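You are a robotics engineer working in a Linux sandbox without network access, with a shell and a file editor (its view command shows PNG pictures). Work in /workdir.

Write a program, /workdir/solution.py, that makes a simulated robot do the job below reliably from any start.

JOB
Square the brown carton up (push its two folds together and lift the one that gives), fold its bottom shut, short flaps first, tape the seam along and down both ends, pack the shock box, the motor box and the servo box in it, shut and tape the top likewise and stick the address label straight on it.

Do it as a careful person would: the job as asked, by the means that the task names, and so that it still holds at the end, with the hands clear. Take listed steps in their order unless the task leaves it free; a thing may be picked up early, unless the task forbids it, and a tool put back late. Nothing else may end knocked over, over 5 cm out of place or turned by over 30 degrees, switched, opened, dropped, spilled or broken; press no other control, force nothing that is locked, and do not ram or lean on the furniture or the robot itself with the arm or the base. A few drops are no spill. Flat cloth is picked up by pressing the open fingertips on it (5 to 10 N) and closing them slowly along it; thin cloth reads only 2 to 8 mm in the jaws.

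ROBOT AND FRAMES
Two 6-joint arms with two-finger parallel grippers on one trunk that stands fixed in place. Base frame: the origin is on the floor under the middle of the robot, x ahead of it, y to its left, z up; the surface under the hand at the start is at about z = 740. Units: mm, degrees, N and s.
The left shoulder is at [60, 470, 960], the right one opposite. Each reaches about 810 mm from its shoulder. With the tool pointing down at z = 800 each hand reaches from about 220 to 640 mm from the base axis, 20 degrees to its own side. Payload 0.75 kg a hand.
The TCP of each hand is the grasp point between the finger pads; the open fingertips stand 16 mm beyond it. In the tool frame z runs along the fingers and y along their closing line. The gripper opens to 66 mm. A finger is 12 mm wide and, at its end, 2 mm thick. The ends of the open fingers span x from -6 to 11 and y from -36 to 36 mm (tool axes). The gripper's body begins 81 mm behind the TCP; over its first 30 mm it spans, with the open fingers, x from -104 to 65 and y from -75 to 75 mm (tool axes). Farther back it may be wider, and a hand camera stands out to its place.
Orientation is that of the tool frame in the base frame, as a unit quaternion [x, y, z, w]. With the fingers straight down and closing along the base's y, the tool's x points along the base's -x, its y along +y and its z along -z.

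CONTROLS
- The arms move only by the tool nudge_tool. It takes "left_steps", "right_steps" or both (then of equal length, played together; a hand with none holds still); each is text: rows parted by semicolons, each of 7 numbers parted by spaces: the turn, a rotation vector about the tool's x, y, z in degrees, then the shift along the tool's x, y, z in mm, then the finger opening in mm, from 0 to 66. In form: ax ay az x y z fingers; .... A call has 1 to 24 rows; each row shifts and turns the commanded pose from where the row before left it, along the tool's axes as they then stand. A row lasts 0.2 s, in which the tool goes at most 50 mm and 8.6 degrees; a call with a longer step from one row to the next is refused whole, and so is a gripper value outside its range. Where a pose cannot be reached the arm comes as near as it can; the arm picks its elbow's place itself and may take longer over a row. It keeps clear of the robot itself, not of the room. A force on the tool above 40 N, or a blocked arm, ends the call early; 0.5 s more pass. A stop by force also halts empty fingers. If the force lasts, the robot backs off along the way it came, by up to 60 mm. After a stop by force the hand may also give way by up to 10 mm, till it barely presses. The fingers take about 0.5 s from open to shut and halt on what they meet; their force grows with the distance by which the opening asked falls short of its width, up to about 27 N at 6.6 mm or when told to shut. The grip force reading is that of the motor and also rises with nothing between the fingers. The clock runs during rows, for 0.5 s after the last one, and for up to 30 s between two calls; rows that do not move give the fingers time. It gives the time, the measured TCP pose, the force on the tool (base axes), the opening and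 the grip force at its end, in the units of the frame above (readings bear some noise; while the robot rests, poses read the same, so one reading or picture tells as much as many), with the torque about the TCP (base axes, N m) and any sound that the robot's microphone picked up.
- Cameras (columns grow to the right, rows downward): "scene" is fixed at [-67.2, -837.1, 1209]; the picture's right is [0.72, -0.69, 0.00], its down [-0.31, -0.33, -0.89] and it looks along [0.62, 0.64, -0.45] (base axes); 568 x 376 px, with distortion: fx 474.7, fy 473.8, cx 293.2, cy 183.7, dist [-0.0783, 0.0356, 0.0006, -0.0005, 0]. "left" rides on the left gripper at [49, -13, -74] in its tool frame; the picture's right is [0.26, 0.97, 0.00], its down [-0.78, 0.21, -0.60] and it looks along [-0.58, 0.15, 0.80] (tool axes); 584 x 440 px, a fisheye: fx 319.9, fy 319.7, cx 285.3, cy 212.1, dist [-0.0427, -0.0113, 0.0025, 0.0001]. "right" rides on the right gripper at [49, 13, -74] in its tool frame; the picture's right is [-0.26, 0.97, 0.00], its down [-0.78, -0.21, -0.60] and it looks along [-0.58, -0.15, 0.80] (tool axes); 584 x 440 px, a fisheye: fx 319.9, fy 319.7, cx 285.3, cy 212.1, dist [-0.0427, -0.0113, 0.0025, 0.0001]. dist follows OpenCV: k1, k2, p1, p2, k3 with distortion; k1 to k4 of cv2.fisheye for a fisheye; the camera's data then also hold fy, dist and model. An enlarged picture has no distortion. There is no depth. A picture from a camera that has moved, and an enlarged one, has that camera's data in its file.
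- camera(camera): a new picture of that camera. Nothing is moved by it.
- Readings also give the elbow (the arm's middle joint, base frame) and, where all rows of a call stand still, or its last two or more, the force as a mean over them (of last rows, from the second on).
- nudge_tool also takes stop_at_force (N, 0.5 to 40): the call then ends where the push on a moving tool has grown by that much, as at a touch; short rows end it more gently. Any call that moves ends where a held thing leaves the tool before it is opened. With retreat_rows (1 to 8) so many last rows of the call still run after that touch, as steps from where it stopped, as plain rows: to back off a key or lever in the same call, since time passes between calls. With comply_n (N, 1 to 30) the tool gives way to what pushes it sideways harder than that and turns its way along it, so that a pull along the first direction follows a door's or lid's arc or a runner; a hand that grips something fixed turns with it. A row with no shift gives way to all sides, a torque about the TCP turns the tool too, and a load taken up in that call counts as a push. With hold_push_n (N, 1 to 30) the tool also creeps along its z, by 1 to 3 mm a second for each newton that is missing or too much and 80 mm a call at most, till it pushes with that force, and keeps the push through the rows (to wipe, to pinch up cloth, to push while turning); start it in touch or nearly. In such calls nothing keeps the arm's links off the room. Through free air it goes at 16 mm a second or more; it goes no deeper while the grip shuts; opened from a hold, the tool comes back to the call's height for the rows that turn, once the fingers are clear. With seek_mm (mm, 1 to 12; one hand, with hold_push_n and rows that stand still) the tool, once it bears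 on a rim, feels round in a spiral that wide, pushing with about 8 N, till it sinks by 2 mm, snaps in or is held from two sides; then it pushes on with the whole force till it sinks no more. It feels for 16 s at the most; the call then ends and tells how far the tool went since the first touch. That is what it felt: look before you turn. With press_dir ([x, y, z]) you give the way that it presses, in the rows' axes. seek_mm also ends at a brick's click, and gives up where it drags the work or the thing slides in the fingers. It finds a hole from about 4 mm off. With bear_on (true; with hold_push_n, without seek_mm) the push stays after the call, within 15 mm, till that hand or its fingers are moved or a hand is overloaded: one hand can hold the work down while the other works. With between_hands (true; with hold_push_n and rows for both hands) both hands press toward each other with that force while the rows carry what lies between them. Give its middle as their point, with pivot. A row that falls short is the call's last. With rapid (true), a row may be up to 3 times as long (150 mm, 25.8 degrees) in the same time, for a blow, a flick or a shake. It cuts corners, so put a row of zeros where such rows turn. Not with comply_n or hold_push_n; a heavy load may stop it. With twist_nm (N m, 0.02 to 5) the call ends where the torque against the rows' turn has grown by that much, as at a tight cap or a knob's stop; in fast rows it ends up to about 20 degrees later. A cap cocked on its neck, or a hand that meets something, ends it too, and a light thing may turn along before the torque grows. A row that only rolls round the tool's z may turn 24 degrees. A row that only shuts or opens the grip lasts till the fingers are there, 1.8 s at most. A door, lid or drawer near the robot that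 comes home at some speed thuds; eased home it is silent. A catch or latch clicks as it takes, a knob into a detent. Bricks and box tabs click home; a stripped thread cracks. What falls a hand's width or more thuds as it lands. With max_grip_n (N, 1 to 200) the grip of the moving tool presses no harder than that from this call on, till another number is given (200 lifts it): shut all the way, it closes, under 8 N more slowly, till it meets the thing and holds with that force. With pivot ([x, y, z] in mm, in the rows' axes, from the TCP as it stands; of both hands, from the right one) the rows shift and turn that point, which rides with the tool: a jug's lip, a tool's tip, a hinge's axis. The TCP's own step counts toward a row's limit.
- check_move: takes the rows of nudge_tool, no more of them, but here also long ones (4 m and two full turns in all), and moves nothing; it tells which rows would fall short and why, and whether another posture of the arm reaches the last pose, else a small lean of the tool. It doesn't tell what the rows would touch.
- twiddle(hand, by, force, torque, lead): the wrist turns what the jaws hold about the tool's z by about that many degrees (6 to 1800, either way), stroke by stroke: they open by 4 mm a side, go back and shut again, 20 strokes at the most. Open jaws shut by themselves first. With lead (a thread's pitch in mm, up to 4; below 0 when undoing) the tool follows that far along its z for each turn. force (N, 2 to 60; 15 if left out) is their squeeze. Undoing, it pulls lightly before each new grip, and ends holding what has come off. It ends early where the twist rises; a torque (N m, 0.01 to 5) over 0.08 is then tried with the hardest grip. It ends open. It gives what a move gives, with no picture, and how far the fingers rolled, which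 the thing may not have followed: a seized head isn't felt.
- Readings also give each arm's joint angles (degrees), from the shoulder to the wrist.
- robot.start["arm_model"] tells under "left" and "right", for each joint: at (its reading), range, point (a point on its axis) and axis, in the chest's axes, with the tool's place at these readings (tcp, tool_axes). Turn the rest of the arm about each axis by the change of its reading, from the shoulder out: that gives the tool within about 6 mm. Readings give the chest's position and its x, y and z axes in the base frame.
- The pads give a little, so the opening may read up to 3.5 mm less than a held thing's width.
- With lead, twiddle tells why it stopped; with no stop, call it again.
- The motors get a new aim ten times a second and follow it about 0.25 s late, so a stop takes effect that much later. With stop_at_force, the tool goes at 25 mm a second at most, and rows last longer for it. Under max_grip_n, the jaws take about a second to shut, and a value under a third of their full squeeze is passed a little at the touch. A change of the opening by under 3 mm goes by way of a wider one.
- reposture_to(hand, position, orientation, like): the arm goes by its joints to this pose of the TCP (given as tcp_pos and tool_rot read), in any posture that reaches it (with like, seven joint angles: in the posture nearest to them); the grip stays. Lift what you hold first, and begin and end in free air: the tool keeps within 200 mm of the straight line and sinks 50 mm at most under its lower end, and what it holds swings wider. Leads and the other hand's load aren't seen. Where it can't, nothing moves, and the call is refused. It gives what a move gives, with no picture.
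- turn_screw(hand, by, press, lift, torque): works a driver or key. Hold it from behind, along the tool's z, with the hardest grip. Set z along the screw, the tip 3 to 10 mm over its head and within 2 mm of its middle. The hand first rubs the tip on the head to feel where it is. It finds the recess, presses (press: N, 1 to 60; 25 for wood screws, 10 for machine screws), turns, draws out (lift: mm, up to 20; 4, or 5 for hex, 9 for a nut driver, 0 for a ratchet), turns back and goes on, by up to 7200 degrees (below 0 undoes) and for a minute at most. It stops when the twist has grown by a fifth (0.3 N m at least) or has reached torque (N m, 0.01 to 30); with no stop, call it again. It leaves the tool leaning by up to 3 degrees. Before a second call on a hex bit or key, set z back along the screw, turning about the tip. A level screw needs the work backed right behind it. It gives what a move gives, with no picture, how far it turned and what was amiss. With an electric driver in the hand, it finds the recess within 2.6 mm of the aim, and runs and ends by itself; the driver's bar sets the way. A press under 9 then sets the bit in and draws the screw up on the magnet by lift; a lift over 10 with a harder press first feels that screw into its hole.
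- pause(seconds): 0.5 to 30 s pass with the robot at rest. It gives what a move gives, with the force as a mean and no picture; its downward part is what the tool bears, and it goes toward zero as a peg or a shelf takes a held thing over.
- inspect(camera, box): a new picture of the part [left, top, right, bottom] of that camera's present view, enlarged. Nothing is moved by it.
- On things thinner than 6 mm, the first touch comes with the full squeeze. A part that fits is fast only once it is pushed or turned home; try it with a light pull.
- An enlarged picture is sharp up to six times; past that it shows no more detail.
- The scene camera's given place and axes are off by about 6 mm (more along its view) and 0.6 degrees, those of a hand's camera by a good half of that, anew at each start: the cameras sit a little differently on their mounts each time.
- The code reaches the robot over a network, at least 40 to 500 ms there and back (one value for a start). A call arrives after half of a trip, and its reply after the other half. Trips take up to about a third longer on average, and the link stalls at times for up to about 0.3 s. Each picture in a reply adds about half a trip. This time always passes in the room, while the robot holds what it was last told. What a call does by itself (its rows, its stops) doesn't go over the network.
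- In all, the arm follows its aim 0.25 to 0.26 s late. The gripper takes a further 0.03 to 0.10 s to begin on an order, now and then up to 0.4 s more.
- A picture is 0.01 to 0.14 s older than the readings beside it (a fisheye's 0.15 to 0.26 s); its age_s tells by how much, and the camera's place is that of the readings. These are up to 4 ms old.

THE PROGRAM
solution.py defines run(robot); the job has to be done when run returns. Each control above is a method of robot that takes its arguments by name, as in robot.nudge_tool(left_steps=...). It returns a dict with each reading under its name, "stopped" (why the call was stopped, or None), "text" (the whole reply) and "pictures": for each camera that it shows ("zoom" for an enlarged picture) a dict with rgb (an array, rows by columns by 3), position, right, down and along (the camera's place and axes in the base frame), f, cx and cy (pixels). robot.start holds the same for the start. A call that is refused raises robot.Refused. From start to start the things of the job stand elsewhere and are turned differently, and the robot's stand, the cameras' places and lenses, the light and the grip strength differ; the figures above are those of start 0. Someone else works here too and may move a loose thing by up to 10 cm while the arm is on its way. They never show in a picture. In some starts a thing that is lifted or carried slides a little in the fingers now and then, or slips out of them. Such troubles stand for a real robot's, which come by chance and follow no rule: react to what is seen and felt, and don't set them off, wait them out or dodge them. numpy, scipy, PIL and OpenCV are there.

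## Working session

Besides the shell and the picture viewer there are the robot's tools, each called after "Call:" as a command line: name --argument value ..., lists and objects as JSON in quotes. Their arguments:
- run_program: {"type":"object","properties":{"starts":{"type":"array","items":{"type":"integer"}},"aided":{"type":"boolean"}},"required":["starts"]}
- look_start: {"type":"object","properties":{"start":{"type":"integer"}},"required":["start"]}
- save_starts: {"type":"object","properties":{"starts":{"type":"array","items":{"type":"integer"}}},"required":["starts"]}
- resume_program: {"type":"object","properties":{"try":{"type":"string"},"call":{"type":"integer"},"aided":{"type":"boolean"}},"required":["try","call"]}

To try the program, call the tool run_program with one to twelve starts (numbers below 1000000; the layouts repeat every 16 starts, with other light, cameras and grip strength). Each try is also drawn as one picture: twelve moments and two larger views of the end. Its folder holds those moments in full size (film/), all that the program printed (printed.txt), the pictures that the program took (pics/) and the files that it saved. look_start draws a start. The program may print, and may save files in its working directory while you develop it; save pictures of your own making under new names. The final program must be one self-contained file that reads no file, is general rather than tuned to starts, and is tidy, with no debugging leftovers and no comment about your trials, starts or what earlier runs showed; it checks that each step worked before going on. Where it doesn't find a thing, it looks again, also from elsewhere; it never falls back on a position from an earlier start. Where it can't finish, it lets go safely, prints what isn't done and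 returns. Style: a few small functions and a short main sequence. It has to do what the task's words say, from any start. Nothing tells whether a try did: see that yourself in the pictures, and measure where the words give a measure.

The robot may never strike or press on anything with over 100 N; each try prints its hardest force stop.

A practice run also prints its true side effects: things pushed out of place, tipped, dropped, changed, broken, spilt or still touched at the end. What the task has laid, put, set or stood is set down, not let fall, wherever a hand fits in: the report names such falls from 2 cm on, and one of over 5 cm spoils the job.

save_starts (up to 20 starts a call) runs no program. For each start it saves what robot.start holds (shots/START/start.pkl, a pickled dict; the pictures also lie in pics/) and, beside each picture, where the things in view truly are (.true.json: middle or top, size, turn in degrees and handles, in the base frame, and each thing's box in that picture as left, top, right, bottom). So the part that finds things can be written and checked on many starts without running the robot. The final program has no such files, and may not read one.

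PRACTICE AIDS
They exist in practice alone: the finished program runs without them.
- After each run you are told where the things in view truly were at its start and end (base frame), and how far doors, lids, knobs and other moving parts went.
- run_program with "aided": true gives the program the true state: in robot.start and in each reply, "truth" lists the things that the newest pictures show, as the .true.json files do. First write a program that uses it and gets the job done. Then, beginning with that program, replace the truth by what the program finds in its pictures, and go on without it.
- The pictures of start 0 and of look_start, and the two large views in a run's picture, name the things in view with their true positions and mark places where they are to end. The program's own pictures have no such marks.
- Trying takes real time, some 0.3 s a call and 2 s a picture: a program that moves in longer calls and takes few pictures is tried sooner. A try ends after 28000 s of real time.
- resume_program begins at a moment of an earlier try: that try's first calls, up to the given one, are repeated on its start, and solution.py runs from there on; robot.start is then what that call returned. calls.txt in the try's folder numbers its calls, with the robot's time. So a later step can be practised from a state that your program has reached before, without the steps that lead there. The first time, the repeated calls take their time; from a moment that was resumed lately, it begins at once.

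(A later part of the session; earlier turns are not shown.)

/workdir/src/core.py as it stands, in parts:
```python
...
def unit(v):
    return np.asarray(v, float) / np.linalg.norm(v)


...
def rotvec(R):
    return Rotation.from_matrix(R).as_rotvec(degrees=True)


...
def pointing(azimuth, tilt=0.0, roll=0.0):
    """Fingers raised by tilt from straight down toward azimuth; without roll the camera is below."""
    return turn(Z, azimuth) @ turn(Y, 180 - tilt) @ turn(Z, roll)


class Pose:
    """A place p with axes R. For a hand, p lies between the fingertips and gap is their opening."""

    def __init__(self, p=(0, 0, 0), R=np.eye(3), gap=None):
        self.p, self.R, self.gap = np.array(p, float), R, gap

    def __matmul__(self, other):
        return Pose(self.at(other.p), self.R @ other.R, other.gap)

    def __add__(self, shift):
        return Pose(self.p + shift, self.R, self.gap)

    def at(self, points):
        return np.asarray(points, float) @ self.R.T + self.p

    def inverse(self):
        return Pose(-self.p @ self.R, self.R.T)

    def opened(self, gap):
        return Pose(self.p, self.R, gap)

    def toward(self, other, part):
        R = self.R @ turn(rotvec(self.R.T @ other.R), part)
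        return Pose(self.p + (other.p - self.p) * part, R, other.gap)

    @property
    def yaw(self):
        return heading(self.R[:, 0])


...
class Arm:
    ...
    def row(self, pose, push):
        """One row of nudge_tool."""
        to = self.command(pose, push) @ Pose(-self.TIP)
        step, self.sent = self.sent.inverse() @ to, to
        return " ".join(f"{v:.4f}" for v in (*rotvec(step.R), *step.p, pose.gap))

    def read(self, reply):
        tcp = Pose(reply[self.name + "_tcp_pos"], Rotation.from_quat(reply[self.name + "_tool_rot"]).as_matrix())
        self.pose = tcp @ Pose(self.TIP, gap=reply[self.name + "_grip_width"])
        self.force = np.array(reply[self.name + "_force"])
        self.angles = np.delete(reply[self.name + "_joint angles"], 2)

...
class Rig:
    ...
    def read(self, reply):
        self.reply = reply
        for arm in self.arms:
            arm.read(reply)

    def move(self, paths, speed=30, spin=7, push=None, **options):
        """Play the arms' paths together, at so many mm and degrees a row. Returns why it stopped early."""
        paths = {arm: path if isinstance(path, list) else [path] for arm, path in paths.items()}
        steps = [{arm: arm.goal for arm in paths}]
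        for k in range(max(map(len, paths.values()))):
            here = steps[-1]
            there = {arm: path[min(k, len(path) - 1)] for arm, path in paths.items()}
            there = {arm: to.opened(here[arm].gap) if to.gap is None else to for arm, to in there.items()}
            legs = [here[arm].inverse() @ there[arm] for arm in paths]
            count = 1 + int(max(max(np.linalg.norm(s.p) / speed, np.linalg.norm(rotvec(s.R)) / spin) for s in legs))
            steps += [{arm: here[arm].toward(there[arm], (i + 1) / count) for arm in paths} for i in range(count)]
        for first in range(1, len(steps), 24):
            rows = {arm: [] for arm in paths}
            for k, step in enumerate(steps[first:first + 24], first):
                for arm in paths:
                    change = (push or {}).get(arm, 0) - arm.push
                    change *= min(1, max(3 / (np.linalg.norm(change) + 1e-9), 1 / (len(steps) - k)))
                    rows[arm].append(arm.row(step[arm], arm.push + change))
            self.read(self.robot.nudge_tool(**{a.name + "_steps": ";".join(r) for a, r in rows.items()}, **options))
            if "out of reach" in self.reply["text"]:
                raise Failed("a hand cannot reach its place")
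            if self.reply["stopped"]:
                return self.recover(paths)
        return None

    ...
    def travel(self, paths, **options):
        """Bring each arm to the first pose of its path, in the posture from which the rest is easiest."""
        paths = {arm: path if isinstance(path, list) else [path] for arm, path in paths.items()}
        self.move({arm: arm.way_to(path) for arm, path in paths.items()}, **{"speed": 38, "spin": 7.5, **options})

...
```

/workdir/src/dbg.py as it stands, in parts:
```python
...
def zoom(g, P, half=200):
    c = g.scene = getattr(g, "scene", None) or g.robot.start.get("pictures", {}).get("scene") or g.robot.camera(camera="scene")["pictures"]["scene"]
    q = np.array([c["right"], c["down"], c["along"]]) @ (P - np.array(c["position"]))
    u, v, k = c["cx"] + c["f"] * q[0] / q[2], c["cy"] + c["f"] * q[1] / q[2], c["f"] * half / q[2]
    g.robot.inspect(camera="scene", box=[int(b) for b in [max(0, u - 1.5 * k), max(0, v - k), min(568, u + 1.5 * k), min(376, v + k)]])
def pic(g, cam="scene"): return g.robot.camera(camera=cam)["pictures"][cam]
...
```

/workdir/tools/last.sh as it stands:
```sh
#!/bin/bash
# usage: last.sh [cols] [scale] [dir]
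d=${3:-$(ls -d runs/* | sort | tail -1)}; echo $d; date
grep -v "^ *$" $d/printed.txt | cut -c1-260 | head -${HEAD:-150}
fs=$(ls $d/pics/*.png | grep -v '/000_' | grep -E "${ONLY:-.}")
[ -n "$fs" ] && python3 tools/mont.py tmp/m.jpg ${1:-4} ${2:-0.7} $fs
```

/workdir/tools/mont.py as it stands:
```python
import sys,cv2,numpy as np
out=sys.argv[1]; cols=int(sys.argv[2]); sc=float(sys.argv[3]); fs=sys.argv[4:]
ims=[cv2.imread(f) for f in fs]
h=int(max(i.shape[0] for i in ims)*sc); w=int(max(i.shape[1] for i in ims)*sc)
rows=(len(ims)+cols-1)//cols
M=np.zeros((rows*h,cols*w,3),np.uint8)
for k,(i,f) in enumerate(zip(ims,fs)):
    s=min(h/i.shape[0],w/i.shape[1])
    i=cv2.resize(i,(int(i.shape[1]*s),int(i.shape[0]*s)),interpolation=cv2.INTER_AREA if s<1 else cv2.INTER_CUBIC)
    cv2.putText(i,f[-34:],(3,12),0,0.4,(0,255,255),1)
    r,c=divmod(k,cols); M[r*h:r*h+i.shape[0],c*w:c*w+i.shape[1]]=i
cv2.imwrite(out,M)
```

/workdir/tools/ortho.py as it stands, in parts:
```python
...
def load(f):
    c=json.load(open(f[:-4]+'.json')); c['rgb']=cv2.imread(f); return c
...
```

Call:
resume_program --try "049_start6" --call 410 --aided true

```text
start 6: the program ran to its end; ended at 811 s after 8 calls; force stops 0; side effects: parcel back top is still touched; parcel front top is still touched; tape gun is still touched; picture: runs/050_start6/film.png
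truly, at the start (base frame, mm): brown carton middle [503.0, -113.0, 742.0], turned -97.0 degrees; shock box middle [409.0, 196.0, 758.0], turned -77.0 degrees; brown carton inside top [459.0, -108.0, 818.0], turned -97.0 degrees; motor box middle [344.0, 120.0, 767.0], turned -77.0 degrees; servo box middle [319.0, 233.0, 762.0], turned -77.0 degrees; address label middle [585.0, 154.0, 815.0], turned -96.0 degrees; spares board middle [370.0, 177.0, 743.0], turned -77.0 degrees; brown carton left bottom flap middle [423.0, -73.0, 748.0], turned to 0.0 degrees (shut 90.0, open 0.0); brown carton front bottom flap middle [415.0, -103.0, 742.0], turned to 0.0 degrees (shut 90.0, open 0.0); brown carton back bottom flap middle [398.0, -252.0, 751.0], turned to 0.0 degrees (shut 90.0, open 0.0); brown carton left wall middle [507.0, -83.0, 748.0], turned to 2.0 degrees (shut 90.0, open 0.0); label feeder middle [611.0, 151.0, 777.0], turned -96.0 degrees; brown carton right bottom flap middle [398.0, -282.0, 744.0], turned to -0.0 degrees (shut 90.0, open 0.0); brown carton back wall middle [486.0, -262.0, 751.0], turned to 178.0 degrees (shut 90.0, open 0.0); brown carton left top flap middle [591.0, -93.0, 748.0], turned to 0.0 degrees (shut 90.0, open 0.0); brown carton front top flap middle [592.0, -124.0, 742.0], turned to 0.0 degrees (shut 90.0, open 0.0)
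truly, at the end (base frame, mm): brown carton middle [445.0, -184.0, 792.0], turned -63.0 degrees; address label middle [585.0, 154.0, 815.0], turned -96.0 degrees; brown carton left top flap middle [348.0, -160.0, 840.0], turned to 89.3 degrees (shut 90.0, open 0.0); red tape gun middle [429.0, -484.0, 769.0], turned -14.0 degrees; brown carton front top flap middle [412.0, -200.0, 854.0], turned to 74.1 degrees (shut 90.0, open 0.0); brown carton back top flap middle [345.0, -242.0, 849.0], turned to 81.1 degrees (shut 90.0, open 0.0); brown carton left wall middle [330.0, -126.0, 792.0], turned to 87.4 degrees (shut 90.0, open 0.0); brown carton right top flap middle [408.0, -283.0, 838.0], turned to 91.7 degrees (shut 90.0, open 0.0); brown carton back wall middle [311.0, -259.0, 792.0], turned to 92.6 degrees (shut 90.0, open 0.0); brown carton front bottom flap middle [411.0, -201.0, 742.0], turned to 90.0 degrees (shut 90.0, open 0.0); brown carton right wall middle [427.0, -317.0, 792.0], turned to 87.4 degrees (shut 90.0, open 0.0); brown carton right bottom flap middle [408.0, -283.0, 745.0], turned to 89.7 degrees (shut 90.0, open 0.0); spares board middle [370.0, 177.0, 743.0], turned -77.0 degrees; label feeder middle [611.0, 151.0, 777.0], turned -96.0 degrees; carton leaflet middle [819.0, -148.0, 873.0], turned -83.0 degrees
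truly, parts that move: brown carton left bottom flap turns from 90 (shut) to 0 (open) degrees: 0 at the start, 0 to 0 on the way, 0 at the end; brown carton front bottom flap turns from 90 (shut) to 0 (open) degrees: 0 at the start, 0 to 90 on the way, 90 at the end; brown carton back bottom flap turns from 90 (shut) to 0 (open) degrees: 0 at the start, 0 to 0 on the way, 0 at the end; brown carton left wall turns from 90 (shut) to 0 (open) degrees: 2 at the start, 2 to 87.4 on the way, 87.4 at the end; brown carton right bottom flap turns from 90 (shut) to 0 (open) degrees: -0 at the start, -0 to 89.7 on the way, 89.7 at the end; brown carton back wall turns from 90 (shut) to 0 (open) degrees: 178 at the start, 92.6 to 178 on the way, 92.6 at the end; brown carton left top flap turns from 90 (shut) to 0 (open) degrees: 0 at the start, 0 to 89.4 on the way, 89.3 at the end; brown carton front top flap turns from 90 (shut) to 0 (open) degrees: 0 at the start, 0 to 78.8 on the way, 74.1 at the end
```

```bash
cd /workdir; tools/last.sh; tail -9 runs/050_start6/calls.txt
```

```text
runs/050_start6
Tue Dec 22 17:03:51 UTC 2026
412   T: label[585 154 815]y-96.0t0 carton[ 445 -184  792]y-63.0t90 btf=82 bw=93 fbf=90 ftf=75 ltf=89 lw=87 rtf=92 rw=87 leaflet[ 819 -148  873]y-83.0t0 feeder[611 151 777]y-96.0t0 gun[ 429 -484  769]y-14.0t0 board[370 177 743]y-77.0t0
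418 until r [456 -471 796] e[-24.5 -92.8 -168.3] r[-14 25 -24] F[2 0 14] g0.0 right hand out of reach, approached as far as the arm can: row 1 (row 1: joint 4, 6 at its end (1 is at the shoulder); short by 6.0 mm and 1.0 degrees
FAILED a hand cannot reach its place
410 803.0 s nudge_tool
411 804.3 s pause
412 804.6 s camera
413 806.2 s nudge_tool
414 807.2 s nudge_tool
415 808.2 s nudge_tool
416 809.2 s nudge_tool
417 810.3 s nudge_tool
418 811.3 s nudge_tool
```

```bash
cd /workdir; ONLY="right" tools/last.sh 3 0.8 runs/026_start6 | cut -c1-200 | head -60; cat src/e_sq.py; cat src/e1_031.py; sed -n '/^def main/,/^STATE/p' runs/030_start6/solution.py | cut -c1-260 | head -30
```

```text
runs/026_start6
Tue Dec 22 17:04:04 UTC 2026
4   T: label[585 154 815]y-96.0t0 carton[ 503 -113  742]y-97.0t0 bbf=0 bw=178 fbf=0 ftf=0 in[ 459 -108  818] lbf=0 ltf=0 lw=2 rbf=0 feeder[611 151 777]y-96.0t0 motor[344 120 767]y-77.0t0 servo[319 233
5 main r [365 -259 868] e[-0.3 0.9 0.2] r[0 0 0] F[2 3 -3] g66.1
6 main l [487 -65 847] e[-1.9 1. -2.3] r[1 0 0] F[-7 7 1] g59.9
7 main l [487 -64 767] e[-1.9 1.6 -2. ] r[0 0 0] F[-1 0 1] g59.9
7 main r [364 -261 787] e[-1.2 -0.5 -0.5] r[0 0 0] F[-1 -2 3] g66.1
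8 main l [488 -66 753] e[-0.6 -0.2 3.6] r[0 0 0] F[-6 7 7] g59.9
8 main r [365 -259 776] e[-0.3 1.  0. ] r[0 0 0] F[-1 -3 3] g66.1
9 main l [489 -67 752] e[0.1 -1.  3.2] r[0 0 -1] F[0 0 16] g60.1
10 main r [365 -259 769] e[-0.2 1.  0. ] r[0 0 0] F[-2 -3 3] g66.1
11   T: carton[ 505 -117  742]y-97.0t0 btf=0 in[ 461 -111  818] gun[ 435 -467  769]y-4.0t0
12 main r [385 -266 770] e[-3.7 0.7 -1.4] r[0 0 0] F[-7 -4 5] g66.1
13   T: carton[ 507 -116  742]y-96.0t0 bbf=-1 in[ 463 -111  818]
14 main r [386 -268 767] e[-2.7 -1.5 -4.2] r[-1 1 1] F[-6 -3 0] g5.1
15   T: carton[ 514 -113  742]y-93.0t0 bbf=-18 in[ 470 -111  818]
16 main r [411 -266 805] e[-6.3 4.7 -5.3] r[0 0 1] F[0 2 -8] g2.5
17 main r [411 -267 804] e[-6.5 4.6 -5.5] r[0 1 1] F[-1 0 -2] g24.6
18   T: carton[ 515 -114  742]y-92.0t0 bbf=-44 in[ 471 -112  818]
19 main r [446 -274 761] e[-1.9 0.9 -0.5] r[0 0 0] F[-4 -2 4] g20.0
20 main r [449 -274 763] e[1.3 0.6 2.2] r[-1 0 1] F[-6 -4 8] g2.9
21   T: carton[ 522 -111  742]y-88.0t0 bbf=-35 in[ 478 -113  818] rw=2
22 main l [408 135 947] e[-0.5 0.5 -1.9] r[0 0 0] F[4 -4 -1] g59.8
23 main r [453 -66 1013] e[-1.4 -0.1 -4. ] r[0 1 0] F[-2 -6 1] g2.2
24   T: carton[ 527 -116  865]y82.0t105 bbf=-20 bw=177 ftf=1 in[469 -51 849] lw=3 rw=3
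25 main r [455 -116 881] e[-1.4 4.  2.3] r[1 0 0] F[-1 2 3] g2.2
26 main r [457 -117 847] e[-0.2 8.2 11.4] r[-2 -2 2] F[-4 -2 12] g2.9
27   T: carton[ 547 -241  779]y-85.0t21 bbf=-14 bw=45 fbf=1 ltf=1 lw=135 rw=135
28 main r [458 -147 994] e[-0.1 -0.3 -4.2] r[0 1 0] F[3 6 -4] g2.6
29   T: carton[ 540 -196  844]y-87.0t39 bbf=-17 bw=108 in[ 493 -151  904] lw=72 rw=72
30 main r [488 -226 981] e[1.1 -2.6 1.2] r[0 0 0] F[-8 -4 -2] g3.0
31   T: carton[ 457 -243  796]y-77.0t29 bbf=-68 bw=84 in[ 456 -243  884] lw=96 rw=96
32 main r [485 -219 956] e[-1.5 3.8 15.9] r[1 -1 1] F[0 1 4] g2.5
33   T: carton[ 495 -247  771]y-75.0t17 bbf=-80 bw=77 ltf=2 lw=103 rtf=0 rw=103
34 main r [487 -221 936] e[-0.1 2.4 8.6] r[1 -1 1] F[-3 -2 3] g2.5
35   T: carton[ 518 -243  753]y-75.0t8 bbf=-90 bw=76 lw=104 rw=104
36 main r [487 -220 935] e[0.6 2.7 8.3] r[1 -1 1] F[0 0 0] g30.5
37   T: carton[ 572 -200  742]y-84.0t1 bbf=-48 bw=93 ltf=1 lw=87 rw=87
38 main r [487 -223 1014] e[-0.2 0.1 -1.3] r[0 0 0] F[-9 -5 -4] g30.5
39   T: carton[ 572 -200  742]y-84.0t0 bbf=-46 bw=100 lw=80 rw=80
{'name': 'brown carton', 'centre': [572.0, -200.0, 742.0], 'size': [210.0, 101.0, 4.0], 'yaw': -84.0, 'tilt': 0, 'foot_top_z': [740.0, 743.0]}
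{'name': 'brown carton inside', 'top': [456.0, -243.0, 884.0], 'size': [198.0, 138.0], 'yaw': -77.0}
{'name': 'brown carton left bottom flap', 'centre': [477.0, -116.0, 818.0], 'handles': [[448.0, -124.0, 841.0]], 'moves': 'turns', 'axis': [0.02, -0.18, 0.98], 'pivot': [515.0, -112.0, 818.0], 'now': 
{'name': 'brown carton front bottom flap', 'centre': [483.0, -209.0, 742.0], 'handles': [[450.0, -179.0, 743.0]], 'moves': 'turns', 'axis': [-0.11, 0.99, 0.0], 'pivot': [521.0, -205.0, 742.0], 'now': 
{'name': 'brown carton back bottom flap', 'centre': [498.0, -235.0, 920.0], 'handles': [[480.0, -271.0, 942.0]], 'moves': 'turns', 'axis': [0.11, -0.99, 0.0], 'pivot': [524.0, -232.0, 893.0], 'now': -
{'name': 'brown carton left wall', 'centre': [562.0, -107.0, 818.0], 'moves': 'turns', 'axis': [-0.99, -0.11, 0.0], 'pivot': [563.0, -123.0, 891.0], 'now': 79.5, 'shut_open': [90.0, 0.0]}
{'name': 'brown carton right bottom flap', 'centre': [500.0, -329.0, 817.0], 'handles': [[470.0, -328.0, 793.0]], 'moves': 'turns', 'axis': [-0.02, 0.18, -0.98], 'pivot': [538.0, -325.0, 817.0], 'now'
{'name': 'brown carton back wall', 'centre': [574.0, -227.0, 893.0], 'moves': 'turns', 'axis': [-0.99, -0.11, 0.0], 'pivot': [586.0, -331.0, 891.0], 'now': 100.5, 'shut_open': [90.0, 0.0]}
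{'name': 'brown carton left top flap', 'centre': [646.0, -99.0, 818.0], 'handles': [[676.0, -97.0, 817.0]], 'moves': 'turns', 'axis': [-0.02, 0.18, -0.98], 'pivot': [608.0, -102.0, 818.0], 'now': 1.4,
{'name': 'brown carton front top flap', 'centre': [614.0, -100.0, 857.0], 'handles': [[643.0, -95.0, 854.0]], 'moves': 'turns', 'axis': [0.04, 0.28, 0.96], 'pivot': [577.0, -107.0, 861.0], 'now': 0.6,
{'name': 'brown carton back top flap', 'centre': [663.0, -218.0, 893.0], 'handles': [[692.0, -214.0, 893.0]], 'moves': 'turns', 'axis': [-0.11, 0.99, 0.0], 'pivot': [625.0, -222.0, 893.0], 'now': -0.1
{'name': 'brown carton right wall', 'centre': [584.0, -320.0, 817.0], 'moves': 'turns', 'axis': [-0.99, -0.11, 0.0], 'pivot': [583.0, -304.0, 743.0], 'now': 79.5, 'shut_open': [90.0, 0.0]}
{'name': 'brown carton right top flap', 'centre': [669.0, -301.0, 818.0], 'handles': [[699.0, -298.0, 817.0]], 'moves': 'turns', 'axis': [0.02, -0.06, 1.0], 'pivot': [631.0, -305.0, 818.0], 'now': 0.1
sin=lambda d:np.sin(np.radians(d)); cos=lambda d:np.cos(np.radians(d))
def main(g):
    g.pic(); c,u,a=carton(g)
    P=lambda s,d,z: c+u*(107-s)+a*d+Z*z
    RL=tilted(radial(L,P(70,0,0)),38)
    R1=aim(a*sin(52)-Z*cos(52),x=u); sg=1 if R1[2,1]<0 else -1; S=270
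    low=lambda d,z,w=66:(at(R1,P(S,d,z),w,sg),R1,w)
    g.move(left=(g.cmd[L][0],RL),quiet=1)
    g.go(R_,*low(-140,120)[:2],flip=-1)
    g.move((at(RL,P(75,-10,60)),RL,66),low(-140,50),quiet=1)
    g.move((at(RL,P(75,-10,-20)),),low(-140,-1),v=15)
    g.move(right=[low(-117,0),low(-115,8),low(-110,16)],v=3); g.pic(R_)
    g.move(right=[low(-90,18),low(-58,8)],v=5); g.pic(R_)
    g.move(right=[low(-58,8+.5*k,66-8.25*k) for k in range(1,9)]); g.pic(R_)
    g.move(left=[(at(RL,P(40,-10,80)),RL),(np.array([380,200,1000.]),)],quiet=1)
    def held(F,al,th,phi):
        """left fold at F, left wall al degrees up from the table's right, opening th"""
        d1=-u*cos(al)+Z*sin(al); d2=-u*cos(al-th)+Z*sin(al-th); n=u*sin(al-th)+Z*cos(al-th)
        R=aim(a*cos(phi)-n*sin(phi),x=-d2)
        return at(R,F+d1*152+d2*(S-152)-a*51-R[:,2]*8),R
    F0=P(0,0,5); F1=P(200,0,3)
    g.move(right=[held(F0+(F1-F0)*k/8+Z*min(20,10*k),2+108*k/8,2,max(8,38-6*k)) for k in range(1,9)],v=25,w=6); g.pic()
    for ths in ((2,10,20),(30,45,60),(75,90),(105,120),(105,95)):
        g.move(right=[held(F1,110+.35*t,t,5) for t in ths],v=10,w=4); g.pic()
    g.move(right=held(F1+Z*40,142,90,5),v=10); g.pic()
def main(g):
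    L,R=g.arms
    B=placed(411,-245,102,913)
    def finger(s,x,y,z,roll=0,gap=66,outer=False,t=65):
        # frame of the hand's own end: x inward from the end wall, y inward from the straddled long wall
        E=B@placed(0,0,90+90*s,0)
        return E@Pose((-104+x,73-y,z),pointing(0,t,180+roll))@Pose((0,(gap/2+1)*(1 if outer else -1),0),gap=gap)
    short=lambda s,phi,r,y=48: finger(s,r*sin(phi)-4*cos(phi),y,r*cos(phi)+6*sin(phi))
    g.grip(R,24); g.move({R:R.goal+Z*75})
    g.travel({R:[finger(-1,-50,48,110),short(-1,90,50),finger(-1,52,38,6,50)]}); g.move({R:finger(-1,-40,48,62)}); pic(g)
    g.move({R:[short(-1,*a) for a in ((0,62),(15,62),(30,62),(45,60),(60,56),(75,53),(90,52))]},speed=8,push={R:-Z*7}); pic(g,"right"); pic(g)
    g.move({R:[finger(-1,52,48,4,35),finger(-1,52,48,3,70)]},speed=8,push={R:-Z*7}); pic(g,"right")
    g.move({R:[finger(-1,52,48,3,75,w) for w in (58,50,42,34)]},speed=8,push={R:-Z*7}); pic(g,"right"); pic(g)
    g.move({R:[finger(-1,66,42,32,50,55,True),finger(-1,66,44,29,0,66,True,55)]},speed=8,push={R:-Z*7}); pic(g,"right")
    g.move({R:[finger(-1,66,50,16,-20,66,True,40),finger(-1,66,52,8,-30,66,True,30)]},speed=8,push={R:-Z*10}); pic(g,"right"); pic(g)
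    g.move({R:[finger(-1,66,52,8,-30,w,True,30) for w in (55,44,33,22,11,0)]},speed=8,push={R:-Z*12}); pic(g,"right")
    g.move({L:[finger(1,52,-28,50,0,66,True)]},speed=8); pic(g,"left")
    g.move({L:[finger(1,52,30,50,0,66,True)]},speed=8); pic(g,"left")
    g.move({L:[finger(1,52,65,36,0,66,True)]},speed=8); pic(g,"left")
    g.move({L:[finger(1,52,55,20,0,66,True,55),finger(1,52,42,8,0,66,True,50)]},speed=8,push={L:-Z*12}); pic(g,"left"); pic(g)
    g.move({L:[L.goal]*3},push={L:-Z*20})
    g.move({R:R.goal+Z*60},speed=15); pic(g,"right"); zoom(g,B.p)
def main(g):
    L,R=g.arms
    B=placed(411,-245,102,913)
    def finger(s,x,y,z,roll=0,gap=66,outer=False,t=65):
        # frame of the hand's own end: x inward from the end wall, y inward from the straddled long wall
        E=B@placed(0,0,90+90*s,0)
        return E@Pose((-104+x,73-y,z),pointing(0,t,180+roll))@Pose((0,(gap/2+1)*(1 if outer else -1),0),gap=gap)
    short=lambda s,phi,r: finger(s,r*sin(phi)-4*cos(phi),38,r*cos(phi)+6*sin(phi))
    g.move({L:[short(1,90,52)]*3},speed=4,push={L:-Z*9}); flaps(g)
    g.move({L:[finger(1,52,1+w/2,6,gap=w) for w in (50,35,20,10,0,0,0)]},speed=4,push={L:-Z*9}); pic(g,"left"); flaps(g)
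    g.grip(R,24); g.move({R:R.goal+Z*75})
    g.travel({R:[finger(-1,-50,38,110),short(-1,90,50),finger(-1,52,38,6,50)]}); g.move({R:finger(-1,-40,38,62)}); pic(g,"right"); flaps(g)
    g.move({R:[short(-1,*a) for a in ((0,62),(15,62),(30,62),(45,60),(60,56),(75,53),(90,52))]},speed=8,push={R:-Z*7}); pic(g,"right"); flaps(g)
    g.move({R:[finger(-1,52,38,6,25),finger(-1,52,45,6,50)]},speed=8,push={R:-Z*7}); pic(g,"right"); flaps(g)
    g.move({R:[finger(-1,52,85,6,50)]},speed=8,push={R:-Z*7}); pic(g,"right"); flaps(g)
    g.move({R:[finger(-1,52,105,6,30,60),finger(-1,52,54,10,0,50,True)]},speed=8,push={R:-Z*10}); pic(g,"right"); flaps(g); zoom(g,B.p)
    g.move({R:[finger(-1,52,54,10,-20,50,True),finger(-1,52,54,10,-20,0,True)]},speed=8,push={R:-Z*10}); flaps(g)
    g.move({R:[finger(-1,52,40,45,-20,0,True),finger(-1,52,10,70,-20,0,True)]},speed=8); flaps(g); g.robot.pause(seconds=5); flaps(g); zoom(g,B.p)

STATE=(54, [[[467.10872854471313, -167.9687358554791, 917.2513701269895], [[0.09506842356354202, -0.9743700647852357, 0.20387489225394984], [-0.4117865830717091, -0.22495105434386498, -0.8830791771702644], [0.9063077870366504, 2.1998770500779148e-16, -0.422618
```

View /workdir/tmp/m.jpg

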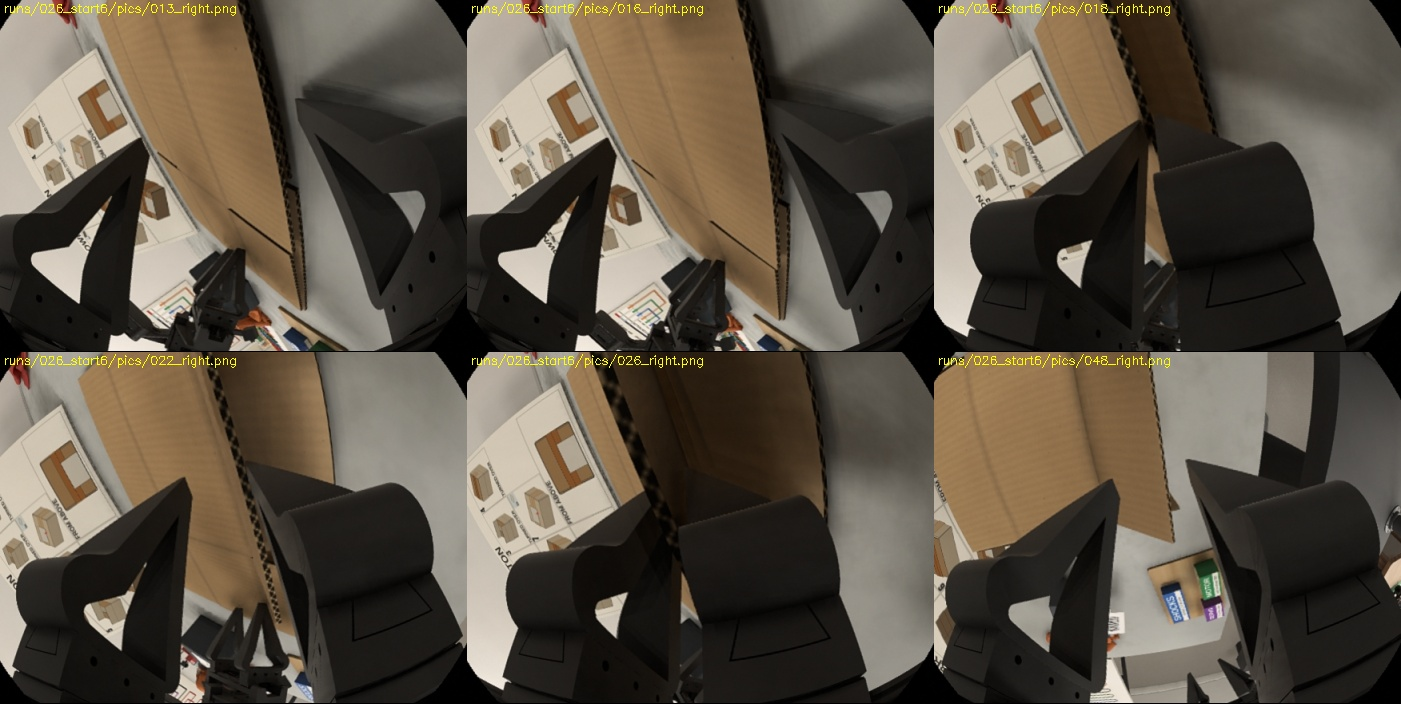

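```bash
cd /workdir; python3 tools/cam0.py | cut -c1-170; cat tools/jerr.py | head -30; python3 -c "
import pickle
l=pickle.load(open('runs/047_start6/log.pkl','rb'))
for e in l:
    if e[1]=='camera' and e[2]['camera']=='right':
        for t in e[3]['truth'][:4]: print(t)
        break
"; ls runs/047_start6/pics | head -8
```

```text
0 left 5 rot [ 4.6 -7.7 -2.3] cam [-41.2 -12.9 -29.4] tcp [-31.1  -9.4 -21.1] rms 14.0 (440, 584, 3) 319.9 (376, 568, 3) 474.7 [ -67.2 -837.1 1209. ]
1 left 5 rot [ 4.2 -6.8 -1.6] cam [-36.8 -12.8 -26.8] tcp [-28.1  -9.2 -19.4] rms 6.6 (440, 584, 3) 319.9 (376, 568, 3) 465.8 [-212.   486.9 1221.9]
2 left 5 rot [ 5.5 -2.  -6.4] cam [-13.9  -3.4 -18.8] tcp [ -9.7  -1.9 -15.7] rms 4.6 (440, 584, 3) 319.9 (376, 568, 3) 418.5 [ 123.   645.7 1239.2]
3 left 5 rot [-0.6 -1.8 -1.7] cam [ -7.8 -13.7  -4.2] tcp [ -5.2 -15.9  -2.8] rms 5.9 (440, 584, 3) 319.9 (376, 568, 3) 392.5 [ 226.6   79.2 1712.8]
4 left 5 rot [ 0.8 -0.2 -1.3] cam [-37.4 -12.3  -4.9] tcp [-36.9 -12.3  -4.6] rms 3.5 (440, 584, 3) 319.9 (376, 568, 3) 474.7 [  88.7 1036.8 1418.4]
5 left 5 rot [ 2.  -4.2  0.2] cam [-11.3 -11.3  -9.5] tcp [-6.  -8.6 -5.2] rms 1.7 (440, 584, 3) 319.9 (376, 568, 3) 474.7 [ 328.5  711.5 1126.4]
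6 left 5 rot [ 8.3 -1.9  3.6] cam [-12.8 -42.7 -23.6] tcp [-11.7 -29.2 -19.1] rms 4.1 (440, 584, 3) 319.9 (376, 568, 3) 444.1 [-134.3  491.4 1117.1]
7 left 5 rot [ 4.2 -7.1 -2.9] cam [-47.4 -33.6 -30.6] tcp [-37.9 -31.1 -23. ] rms 4.3 (440, 584, 3) 319.9 (376, 568, 3) 408.3 [ 308.5 -165.2 1799.8]
8 left 5 rot [ 2.3 -2.8  1.4] cam [  0.1 -14.5  -8.8] tcp [  3.2 -10.4  -5.8] rms 4.0 (440, 584, 3) 319.9 (376, 568, 3) 448.0 [ 284.  -211.1 1746.4]
9 left 5 rot [ 1.8 -2.9 -3.5] cam [-13.9  -9.7 -16.1] tcp [ -9.5 -10.4 -13.1] rms 2.0 (440, 584, 3) 319.9 (376, 568, 3) 374.5 [ 278.4  102.7 1739.4]
10 left 5 rot [ 1.7 -7.7 -2.4] cam [-16.    4.7 -17.6] tcp [ -5.9   4.6 -10.1] rms 3.3 (440, 584, 3) 319.9 (376, 568, 3) 373.6 [ 307.5  -89.4 1797.2]
11 left 4 rot [-2.9 -1.  -2. ] cam [-10.   20.8 -10.9] tcp [ -8.3  15.5 -10.6] rms 0.9 (440, 584, 3) 319.9 (376, 568, 3) 450.6 [ -97.4  432.5 1146.9]
12 left 5 rot [1.7 1.6 3.5] cam [-5.9 -3.9  5.4] tcp [-8.9  1.1  4.6] rms 1.3 (440, 584, 3) 319.9 (376, 568, 3) 450.5 [ 259.3 -466.4 1699.4]
13 left 5 rot [ 1.3 -3.9  0.7] cam [-20.3 -22.4 -21.5] tcp [-15.6 -20.1 -17.7] rms 3.5 (440, 584, 3) 319.9 (376, 568, 3) 388.3 [ 181.9  -37.5 1714.7]
14 left 5 rot [ 1.4 -1.1 -0.8] cam [-22.8 -21.7 -30.1] tcp [-21.2 -20.6 -28.8] rms 7.0 (440, 584, 3) 319.9 (376, 568, 3) 323.6 [ 358.    74.8 1798.2]
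15 left 4 rot [-2.7 -2.1 -5.2] cam [-7.3 10.9 -7.4] tcp [-3.8  3.  -6. ] rms 1.2 (440, 584, 3) 319.9 (376, 568, 3) 392.7 [ 352.1 -281.8 1761. ]
import sys,pickle; sys.path.insert(0,'src')
from core import *
np.set_printoptions(precision=2,suppress=True,linewidth=200)
arms=Arm('left',-1),Arm('right',1)
for d in sys.argv[1:]:
  for n,k,kw,r,st in pickle.load(open(d+'/log.pkl','rb')):
    if k=='nudge_tool':
        for a,s in zip(arms,st):
            if np.array_equal(s[7],getattr(a,'last',0)): continue
            a.last=s[7]; a.read(r); print(n,a.name[0],np.round(a.angles).astype(int),a.follow(a.pose,a.angles)-s[7],np.round(s[5],1),round(np.hypot(*a.wrist(a.pose)[:2])/400,2))
{'name': 'brown carton', 'centre': [451.0, -205.0, 792.0], 'size': [210.0, 101.0, 4.0], 'yaw': -78.0, 'tilt': 90, 'foot_top_z': [742.0, 843.0]}
{'name': 'address label', 'centre': [585.0, 154.0, 815.0], 'size': [76.0, 114.0, 0.0], 'yaw': -96.0, 'tilt': 0, 'foot_top_z': [814.0, 816.0]}
{'name': 'brown carton front top flap', 'centre': [485.0, -198.0, 860.0], 'handles': [[511.0, -193.0, 873.0]], 'moves': 'turns', 'axis': [0.21, -0.98, 0.0], 'pivot': [451.0, -205.0, 843.0], 'now': -64.2, 'shut_open': [90.0, 0.0]}
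{'name': 'brown carton right wall', 'centre': [399.0, -329.0, 792.0], 'moves': 'turns', 'axis': [0.0, 0.0, -1.0], 'pivot': [471.0, -308.0, 792.0], 'now': 87.4, 'shut_open': [90.0, 0.0]}
434_scene.json
434_scene.png
436_scene.json
436_scene.png
441_right.json
441_right.png
443_zoom.json
443_zoom.png
```

```bash
cd /workdir; cp src/e1.py src/e1_050.py; cat > src/e1.py <<'E'
def view(g,arm,target,R,dist=430):
    return Pose(np.array((*target,740.))-(dist-100)*R@unit((-46,-13*arm.signs[0],90)),R,66)
def main(g):
    L,R=g.arms; g.robot.quiet=True; g.robot.tell=lambda r:0
    C=(440,-270); pic(g,"left"); pic(g,"right")
    rs=[(C,(20,0,0)),(C,(0,45,-90)),(C,(50,20,-170)),(C,(110,65,180)),(C,(95,45,90)),(C,(90,20,0)),((520,-80),(50,25,0)),
        ((480,-480),(0,0,0)),((450,-480),(30,20,-170)),((470,-480),(0,30,90)),((450,-420),(-20,20,-60),330),((470,-450),(60,10,20),330),((470,-450),(20,30,0),380)]
    ls=[((400,130),(-45,0,0)),((480,90),(-10,40,90)),((400,130),(-65,25,170)),((520,80),(-15,45,-90)),((560,40),(-35,20,0)),((400,130),(-100,15,0),330),((400,130),(-20,20,0),330),
        ((440,-200),(-60,25,0)),((420,-150),(-76,55,180)),((440,-200),(-64,50,90)),((440,-200),(-70,48,-90)),((440,-220),(-45,35,0)),((440,-230),(-85,68,180))]
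    for r,l in zip(rs,ls):
        g.travel({a:view(g,a,v[0],pointing(*v[1]),*v[2:]) for a,v in ((R,r),(L,l))}); pic(g,"left"); pic(g,"right")
    g.travel({R:Pose((250,-650,1000),pointing(-30),66),L:Pose((300,450,1000),pointing(0),66)}); pic(g); zoom(g,np.array([450,-350,740]),220); zoom(g,np.array([470,60,760]),200)
E
python3 tools/mk.py e1.py 0; python3 tools/mk.py e1.py 15
```

```text
call 20 left/LONGROW=1 l[ 53   2 104  -4  51  20] r[-28  -7 122  36  91 -42]
call 20 left/LONGROW=1 l[ 53   2 104  -4  51  20] r[-28  -7 122  36  91 -42]
```

```bash
cd /workdir; python3 - <<'E'
s=open('src/core.py').read()
s=s.replace('''        step, self.sent = self.sent.inverse() @ to, to
''','''        to = self.sent.toward(to, 1 / max(1, self.sent.rows_to(to, 49.5, 8.5)))
        step, self.sent = self.sent.inverse() @ to, to
''')
s=s.replace('''    @property
    def yaw''','''    def rows_to(self, other, speed, spin):
        return max(np.linalg.norm(other.p - self.p) / speed, np.linalg.norm(rotvec(self.R.T @ other.R)) / spin)

    @property
    def yaw''')
s=s.replace('''            legs = [here[arm].inverse() @ there[arm] for arm in paths]
            count = 1 + int(max(max(np.linalg.norm(s.p) / speed, np.linalg.norm(rotvec(s.R)) / spin) for s in legs))
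''','''            count = 1 + int(max(here[arm].rows_to(there[arm], speed, spin) for arm in paths))
''')
open('src/core.py','w').write(s)
E
python3 tools/mk.py e1.py 0
```

```text
clear
```

Call:
run_program --starts '[0,1,2,3,4,5,6,7,9,11,13,15]' --aided true

```text
start 0: the program ran to its end; ended at 10 s after 9 calls; force stops 0; side effects: none; picture: runs/051_start0/film.png
truly, at the start (base frame, mm): brown carton middle [462.0, -292.0, 742.0], turned -91.0 degrees; shock box middle [380.0, 93.0, 758.0], turned -168.0 degrees; brown carton inside top [417.0, -292.0, 818.0], turned -91.0 degrees; motor box middle [304.0, 158.0, 767.0], turned -168.0 degrees; servo box middle [418.0, 183.0, 762.0], turned -168.0 degrees; address label middle [492.0, -67.0, 815.0], turned -84.0 degrees; spares board middle [361.0, 132.0, 743.0], turned -168.0 degrees; brown carton left bottom flap middle [377.0, -261.0, 748.0], turned to 0.0 degrees (shut 90.0, open 0.0); brown carton front bottom flap middle [373.0, -291.0, 742.0], turned to 0.0 degrees (shut 90.0, open 0.0); brown carton left wall middle [462.0, -262.0, 748.0], turned to 2.0 degrees (shut 90.0, open 0.0); brown carton back bottom flap middle [371.0, -441.0, 751.0], turned to 0.0 degrees (shut 90.0, open 0.0); label feeder middle [518.0, -64.0, 777.0], turned -84.0 degrees; brown carton back wall middle [459.0, -442.0, 751.0], turned to 178.0 degrees (shut 90.0, open 0.0); brown carton right bottom flap middle [374.0, -471.0, 744.0], turned to -0.0 degrees (shut 90.0, open 0.0); brown carton left top flap middle [547.0, -264.0, 748.0], turned to 0.0 degrees (shut 90.0, open 0.0); brown carton right wall middle [459.0, -473.0, 744.0], turned to 2.0 degrees (shut 90.0, open 0.0)
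truly, at the end (base frame, mm): brown carton middle [462.0, -292.0, 742.0], turned -91.0 degrees; shock box middle [380.0, 93.0, 758.0], turned -168.0 degrees; brown carton inside top [417.0, -292.0, 818.0], turned -91.0 degrees; motor box middle [304.0, 158.0, 767.0], turned -168.0 degrees; servo box middle [418.0, 183.0, 762.0], turned -168.0 degrees; address label middle [492.0, -67.0, 815.0], turned -84.0 degrees; spares board middle [361.0, 132.0, 743.0], turned -168.0 degrees; brown carton back bottom flap middle [371.0, -441.0, 751.0], turned to 0.0 degrees (shut 90.0, open 0.0); brown carton right bottom flap middle [374.0, -471.0, 744.0], turned to -0.0 degrees (shut 90.0, open 0.0); brown carton front bottom flap middle [373.0, -291.0, 742.0], turned to 0.0 degrees (shut 90.0, open 0.0); brown carton left bottom flap middle [377.0, -261.0, 748.0], turned to 0.0 degrees (shut 90.0, open 0.0); brown carton back wall middle [459.0, -442.0, 751.0], turned to 178.0 degrees (shut 90.0, open 0.0); brown carton right wall middle [459.0, -473.0, 744.0], turned to 2.0 degrees (shut 90.0, open 0.0); brown carton left wall middle [462.0, -262.0, 748.0], turned to 2.0 degrees (shut 90.0, open 0.0); red tape gun middle [402.0, -645.0, 769.0], turned 1.0 degrees; orange t-shirt middle [620.0, 134.0, 775.0], its own corners (two of the hem, then the upper outer ends) [[625.0, 215.0, 742.0], [643.0, 139.0, 741.0], [522.0, 118.0, 741.0], [693.0, 195.0, 743.0]], the middle of its top edge [568.0, 42.0, 742.0], 17% lying open
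truly, parts that move: brown carton left bottom flap turns from 90 (shut) to 0 (open) degrees: 0 at the start, 0 to 0 on the way, 0 at the end; brown carton front bottom flap turns from 90 (shut) to 0 (open) degrees: 0 at the start, 0 to 0 on the way, 0 at the end; brown carton left wall turns from 90 (shut) to 0 (open) degrees: 2 at the start, 2 to 2 on the way, 2 at the end; brown carton back bottom flap turns from 90 (shut) to 0 (open) degrees: 0 at the start, 0 to 0 on the way, 0 at the end; brown carton back wall turns from 90 (shut) to 0 (open) degrees: 178 at the start, 178 to 178 on the way, 178 at the end; brown carton right bottom flap turns from 90 (shut) to 0 (open) degrees: -0 at the start, -0 to -0 on the way, -0 at the end; brown carton left top flap turns from 90 (shut) to 0 (open) degrees: 0 at the start, 0 to 0 on the way, 0 at the end; brown carton right wall turns from 90 (shut) to 0 (open) degrees: 2 at the start, 2 to 2 on the way, 2 at the end

start 1: the program ran to its end; ended at 10 s after 9 calls; force stops 0; side effects: none; picture: runs/051_start1/film.png
truly, at the start (base frame, mm): brown carton middle [375.0, -240.0, 742.0], turned -90.0 degrees; shock box middle [379.0, 163.0, 758.0], turned -76.0 degrees; brown carton inside top [330.0, -240.0, 818.0], turned -90.0 degrees; motor box middle [317.0, 85.0, 767.0], turned -76.0 degrees; servo box middle [288.0, 198.0, 762.0], turned -76.0 degrees; address label middle [494.0, -15.0, 815.0], turned -90.0 degrees; spares board middle [341.0, 143.0, 743.0], turned -76.0 degrees; label feeder middle [520.0, -15.0, 777.0], turned -90.0 degrees; brown carton left wall middle [375.0, -210.0, 748.0], turned to 2.0 degrees (shut 90.0, open 0.0); brown carton left bottom flap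 middle [290.0, -210.0, 748.0], turned to 0.0 degrees (shut 90.0, open 0.0); brown carton front bottom flap middle [286.0, -240.0, 742.0], turned to 0.0 degrees (shut 90.0, open 0.0); brown carton left top flap middle [460.0, -210.0, 748.0], turned to 0.0 degrees (shut 90.0, open 0.0); brown carton front top flap middle [464.0, -240.0, 742.0], turned to 0.0 degrees (shut 90.0, open 0.0); brown carton back wall middle [375.0, -390.0, 751.0], turned to 178.0 degrees (shut 90.0, open 0.0); brown carton back bottom flap middle [286.0, -390.0, 751.0], turned to 0.0 degrees (shut 90.0, open 0.0); brown carton back top flap middle [464.0, -390.0, 751.0], turned to 0.0 degrees (shut 90.0, open 0.0)
truly, at the end (base frame, mm): brown carton middle [375.0, -240.0, 742.0], turned -90.0 degrees; shock box middle [379.0, 163.0, 758.0], turned -76.0 degrees; brown carton inside top [330.0, -240.0, 818.0], turned -90.0 degrees; motor box middle [317.0, 85.0, 767.0], turned -76.0 degrees; servo box middle [288.0, 198.0, 762.0], turned -76.0 degrees; address label middle [494.0, -15.0, 815.0], turned -90.0 degrees; brown carton back bottom flap middle [286.0, -390.0, 751.0], turned to 0.0 degrees (shut 90.0, open 0.0); spares board middle [341.0, 143.0, 743.0], turned -76.0 degrees; brown carton back wall middle [375.0, -390.0, 751.0], turned to 178.0 degrees (shut 90.0, open 0.0); brown carton front bottom flap middle [286.0, -240.0, 742.0], turned to 0.0 degrees (shut 90.0, open 0.0); brown carton left bottom flap middle [290.0, -210.0, 748.0], turned to 0.0 degrees (shut 90.0, open 0.0); brown carton back top flap middle [464.0, -390.0, 751.0], turned to 0.0 degrees (shut 90.0, open 0.0); brown carton left wall middle [375.0, -210.0, 748.0], turned to 2.0 degrees (shut 90.0, open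 0.0); red tape gun middle [405.0, -630.0, 769.0], turned 0.0 degrees; brown carton front top flap middle [464.0, -240.0, 742.0], turned to 0.0 degrees (shut 90.0, open 0.0); orange t-shirt middle [620.0, 184.0, 775.0], its own corners (two of the hem, then the upper outer ends) [[624.0, 265.0, 742.0], [643.0, 189.0, 741.0], [522.0, 168.0, 741.0], [693.0, 245.0, 743.0]], the middle of its top edge [568.0, 92.0, 742.0], 17% lying open
truly, parts that move: brown carton left wall turns from 90 (shut) to 0 (open) degrees: 2 at the start, 2 to 2 on the way, 2 at the end; brown carton left bottom flap turns from 90 (shut) to 0 (open) degrees: 0 at the start, 0 to 0 on the way, 0 at the end; brown carton front bottom flap turns from 90 (shut) to 0 (open) degrees: 0 at the start, 0 to 0 on the way, 0 at the end; brown carton left top flap turns from 90 (shut) to 0 (open) degrees: 0 at the start, 0 to 0 on the way, 0 at the end; brown carton front top flap turns from 90 (shut) to 0 (open) degrees: 0 at the start, 0 to 0 on the way, 0 at the end; brown carton back wall turns from 90 (shut) to 0 (open) degrees: 178 at the start, 178 to 178 on the way, 178 at the end; brown carton back bottom flap turns from 90 (shut) to 0 (open) degrees: 0 at the start, 0 to 0 on the way, 0 at the end; brown carton back top flap turns from 90 (shut) to 0 (open) degrees: 0 at the start, 0 to 0 on the way, 0 at the end

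start 2: the program ran to its end; ended at 9 s after 9 calls; force stops 0; side effects: none; picture: runs/051_start2/film.png
truly, at the start (base frame, mm): brown carton middle [383.0, -174.0, 742.0], turned -86.0 degrees; shock box middle [338.0, 175.0, 758.0], turned 76.0 degrees; brown carton inside top [338.0, -178.0, 818.0], turned -86.0 degrees; motor box middle [430.0, 214.0, 767.0], turned 76.0 degrees; servo box middle [402.0, 101.0, 762.0], turned 76.0 degrees; address label middle [575.0, 7.0, 815.0], turned -103.0 degrees; spares board middle [381.0, 175.0, 743.0], turned 76.0 degrees; brown carton left bottom flap middle [296.0, -151.0, 748.0], turned to 0.0 degrees (shut 90.0, open 0.0); brown carton left wall middle [380.0, -144.0, 748.0], turned to 2.0 degrees (shut 90.0, open 0.0); brown carton front bottom flap middle [294.0, -181.0, 742.0], turned to 0.0 degrees (shut 90.0, open 0.0); brown carton left top flap middle [465.0, -138.0, 748.0], turned to 0.0 degrees (shut 90.0, open 0.0); brown carton back bottom flap middle [306.0, -331.0, 751.0], turned to 0.0 degrees (shut 90.0, open 0.0); brown carton front top flap middle [471.0, -167.0, 742.0], turned to 0.0 degrees (shut 90.0, open 0.0); brown carton back wall middle [394.0, -324.0, 751.0], turned to 178.0 degrees (shut 90.0, open 0.0); label feeder middle [600.0, 1.0, 777.0], turned -103.0 degrees; brown carton back top flap middle [483.0, -317.0, 751.0], turned to 0.0 degrees (shut 90.0, open 0.0)
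truly, at the end (base frame, mm): brown carton middle [383.0, -174.0, 742.0], turned -86.0 degrees; shock box middle [338.0, 175.0, 758.0], turned 76.0 degrees; brown carton inside top [338.0, -178.0, 818.0], turned -86.0 degrees; motor box middle [430.0, 214.0, 767.0], turned 76.0 degrees; servo box middle [402.0, 101.0, 762.0], turned 76.0 degrees; address label middle [575.0, 7.0, 815.0], turned -103.0 degrees; brown carton back bottom flap middle [306.0, -331.0, 751.0], turned to 0.0 degrees (shut 90.0, open 0.0); brown carton right bottom flap middle [312.0, -360.0, 744.0], turned to -0.0 degrees (shut 90.0, open 0.0); spares board middle [381.0, 175.0, 743.0], turned 76.0 degrees; brown carton back wall middle [394.0, -324.0, 751.0], turned to 178.0 degrees (shut 90.0, open 0.0); brown carton front bottom flap middle [294.0, -181.0, 742.0], turned to 0.0 degrees (shut 90.0, open 0.0); brown carton left bottom flap middle [296.0, -151.0, 748.0], turned to 0.0 degrees (shut 90.0, open 0.0); red tape gun middle [443.0, -558.0, 769.0], turned 3.0 degrees; brown carton back top flap middle [483.0, -317.0, 751.0], turned to 0.0 degrees (shut 90.0, open 0.0); brown carton left wall middle [380.0, -144.0, 748.0], turned to 2.0 degrees (shut 90.0, open 0.0); orange t-shirt middle [670.0, 234.0, 775.0], its own corners (two of the hem, then the upper outer ends) [[674.0, 315.0, 742.0], [693.0, 239.0, 741.0], [572.0, 218.0, 741.0], [743.0, 295.0, 743.0]], the middle of its top edge [617.0, 142.0, 742.0], 17% lying open
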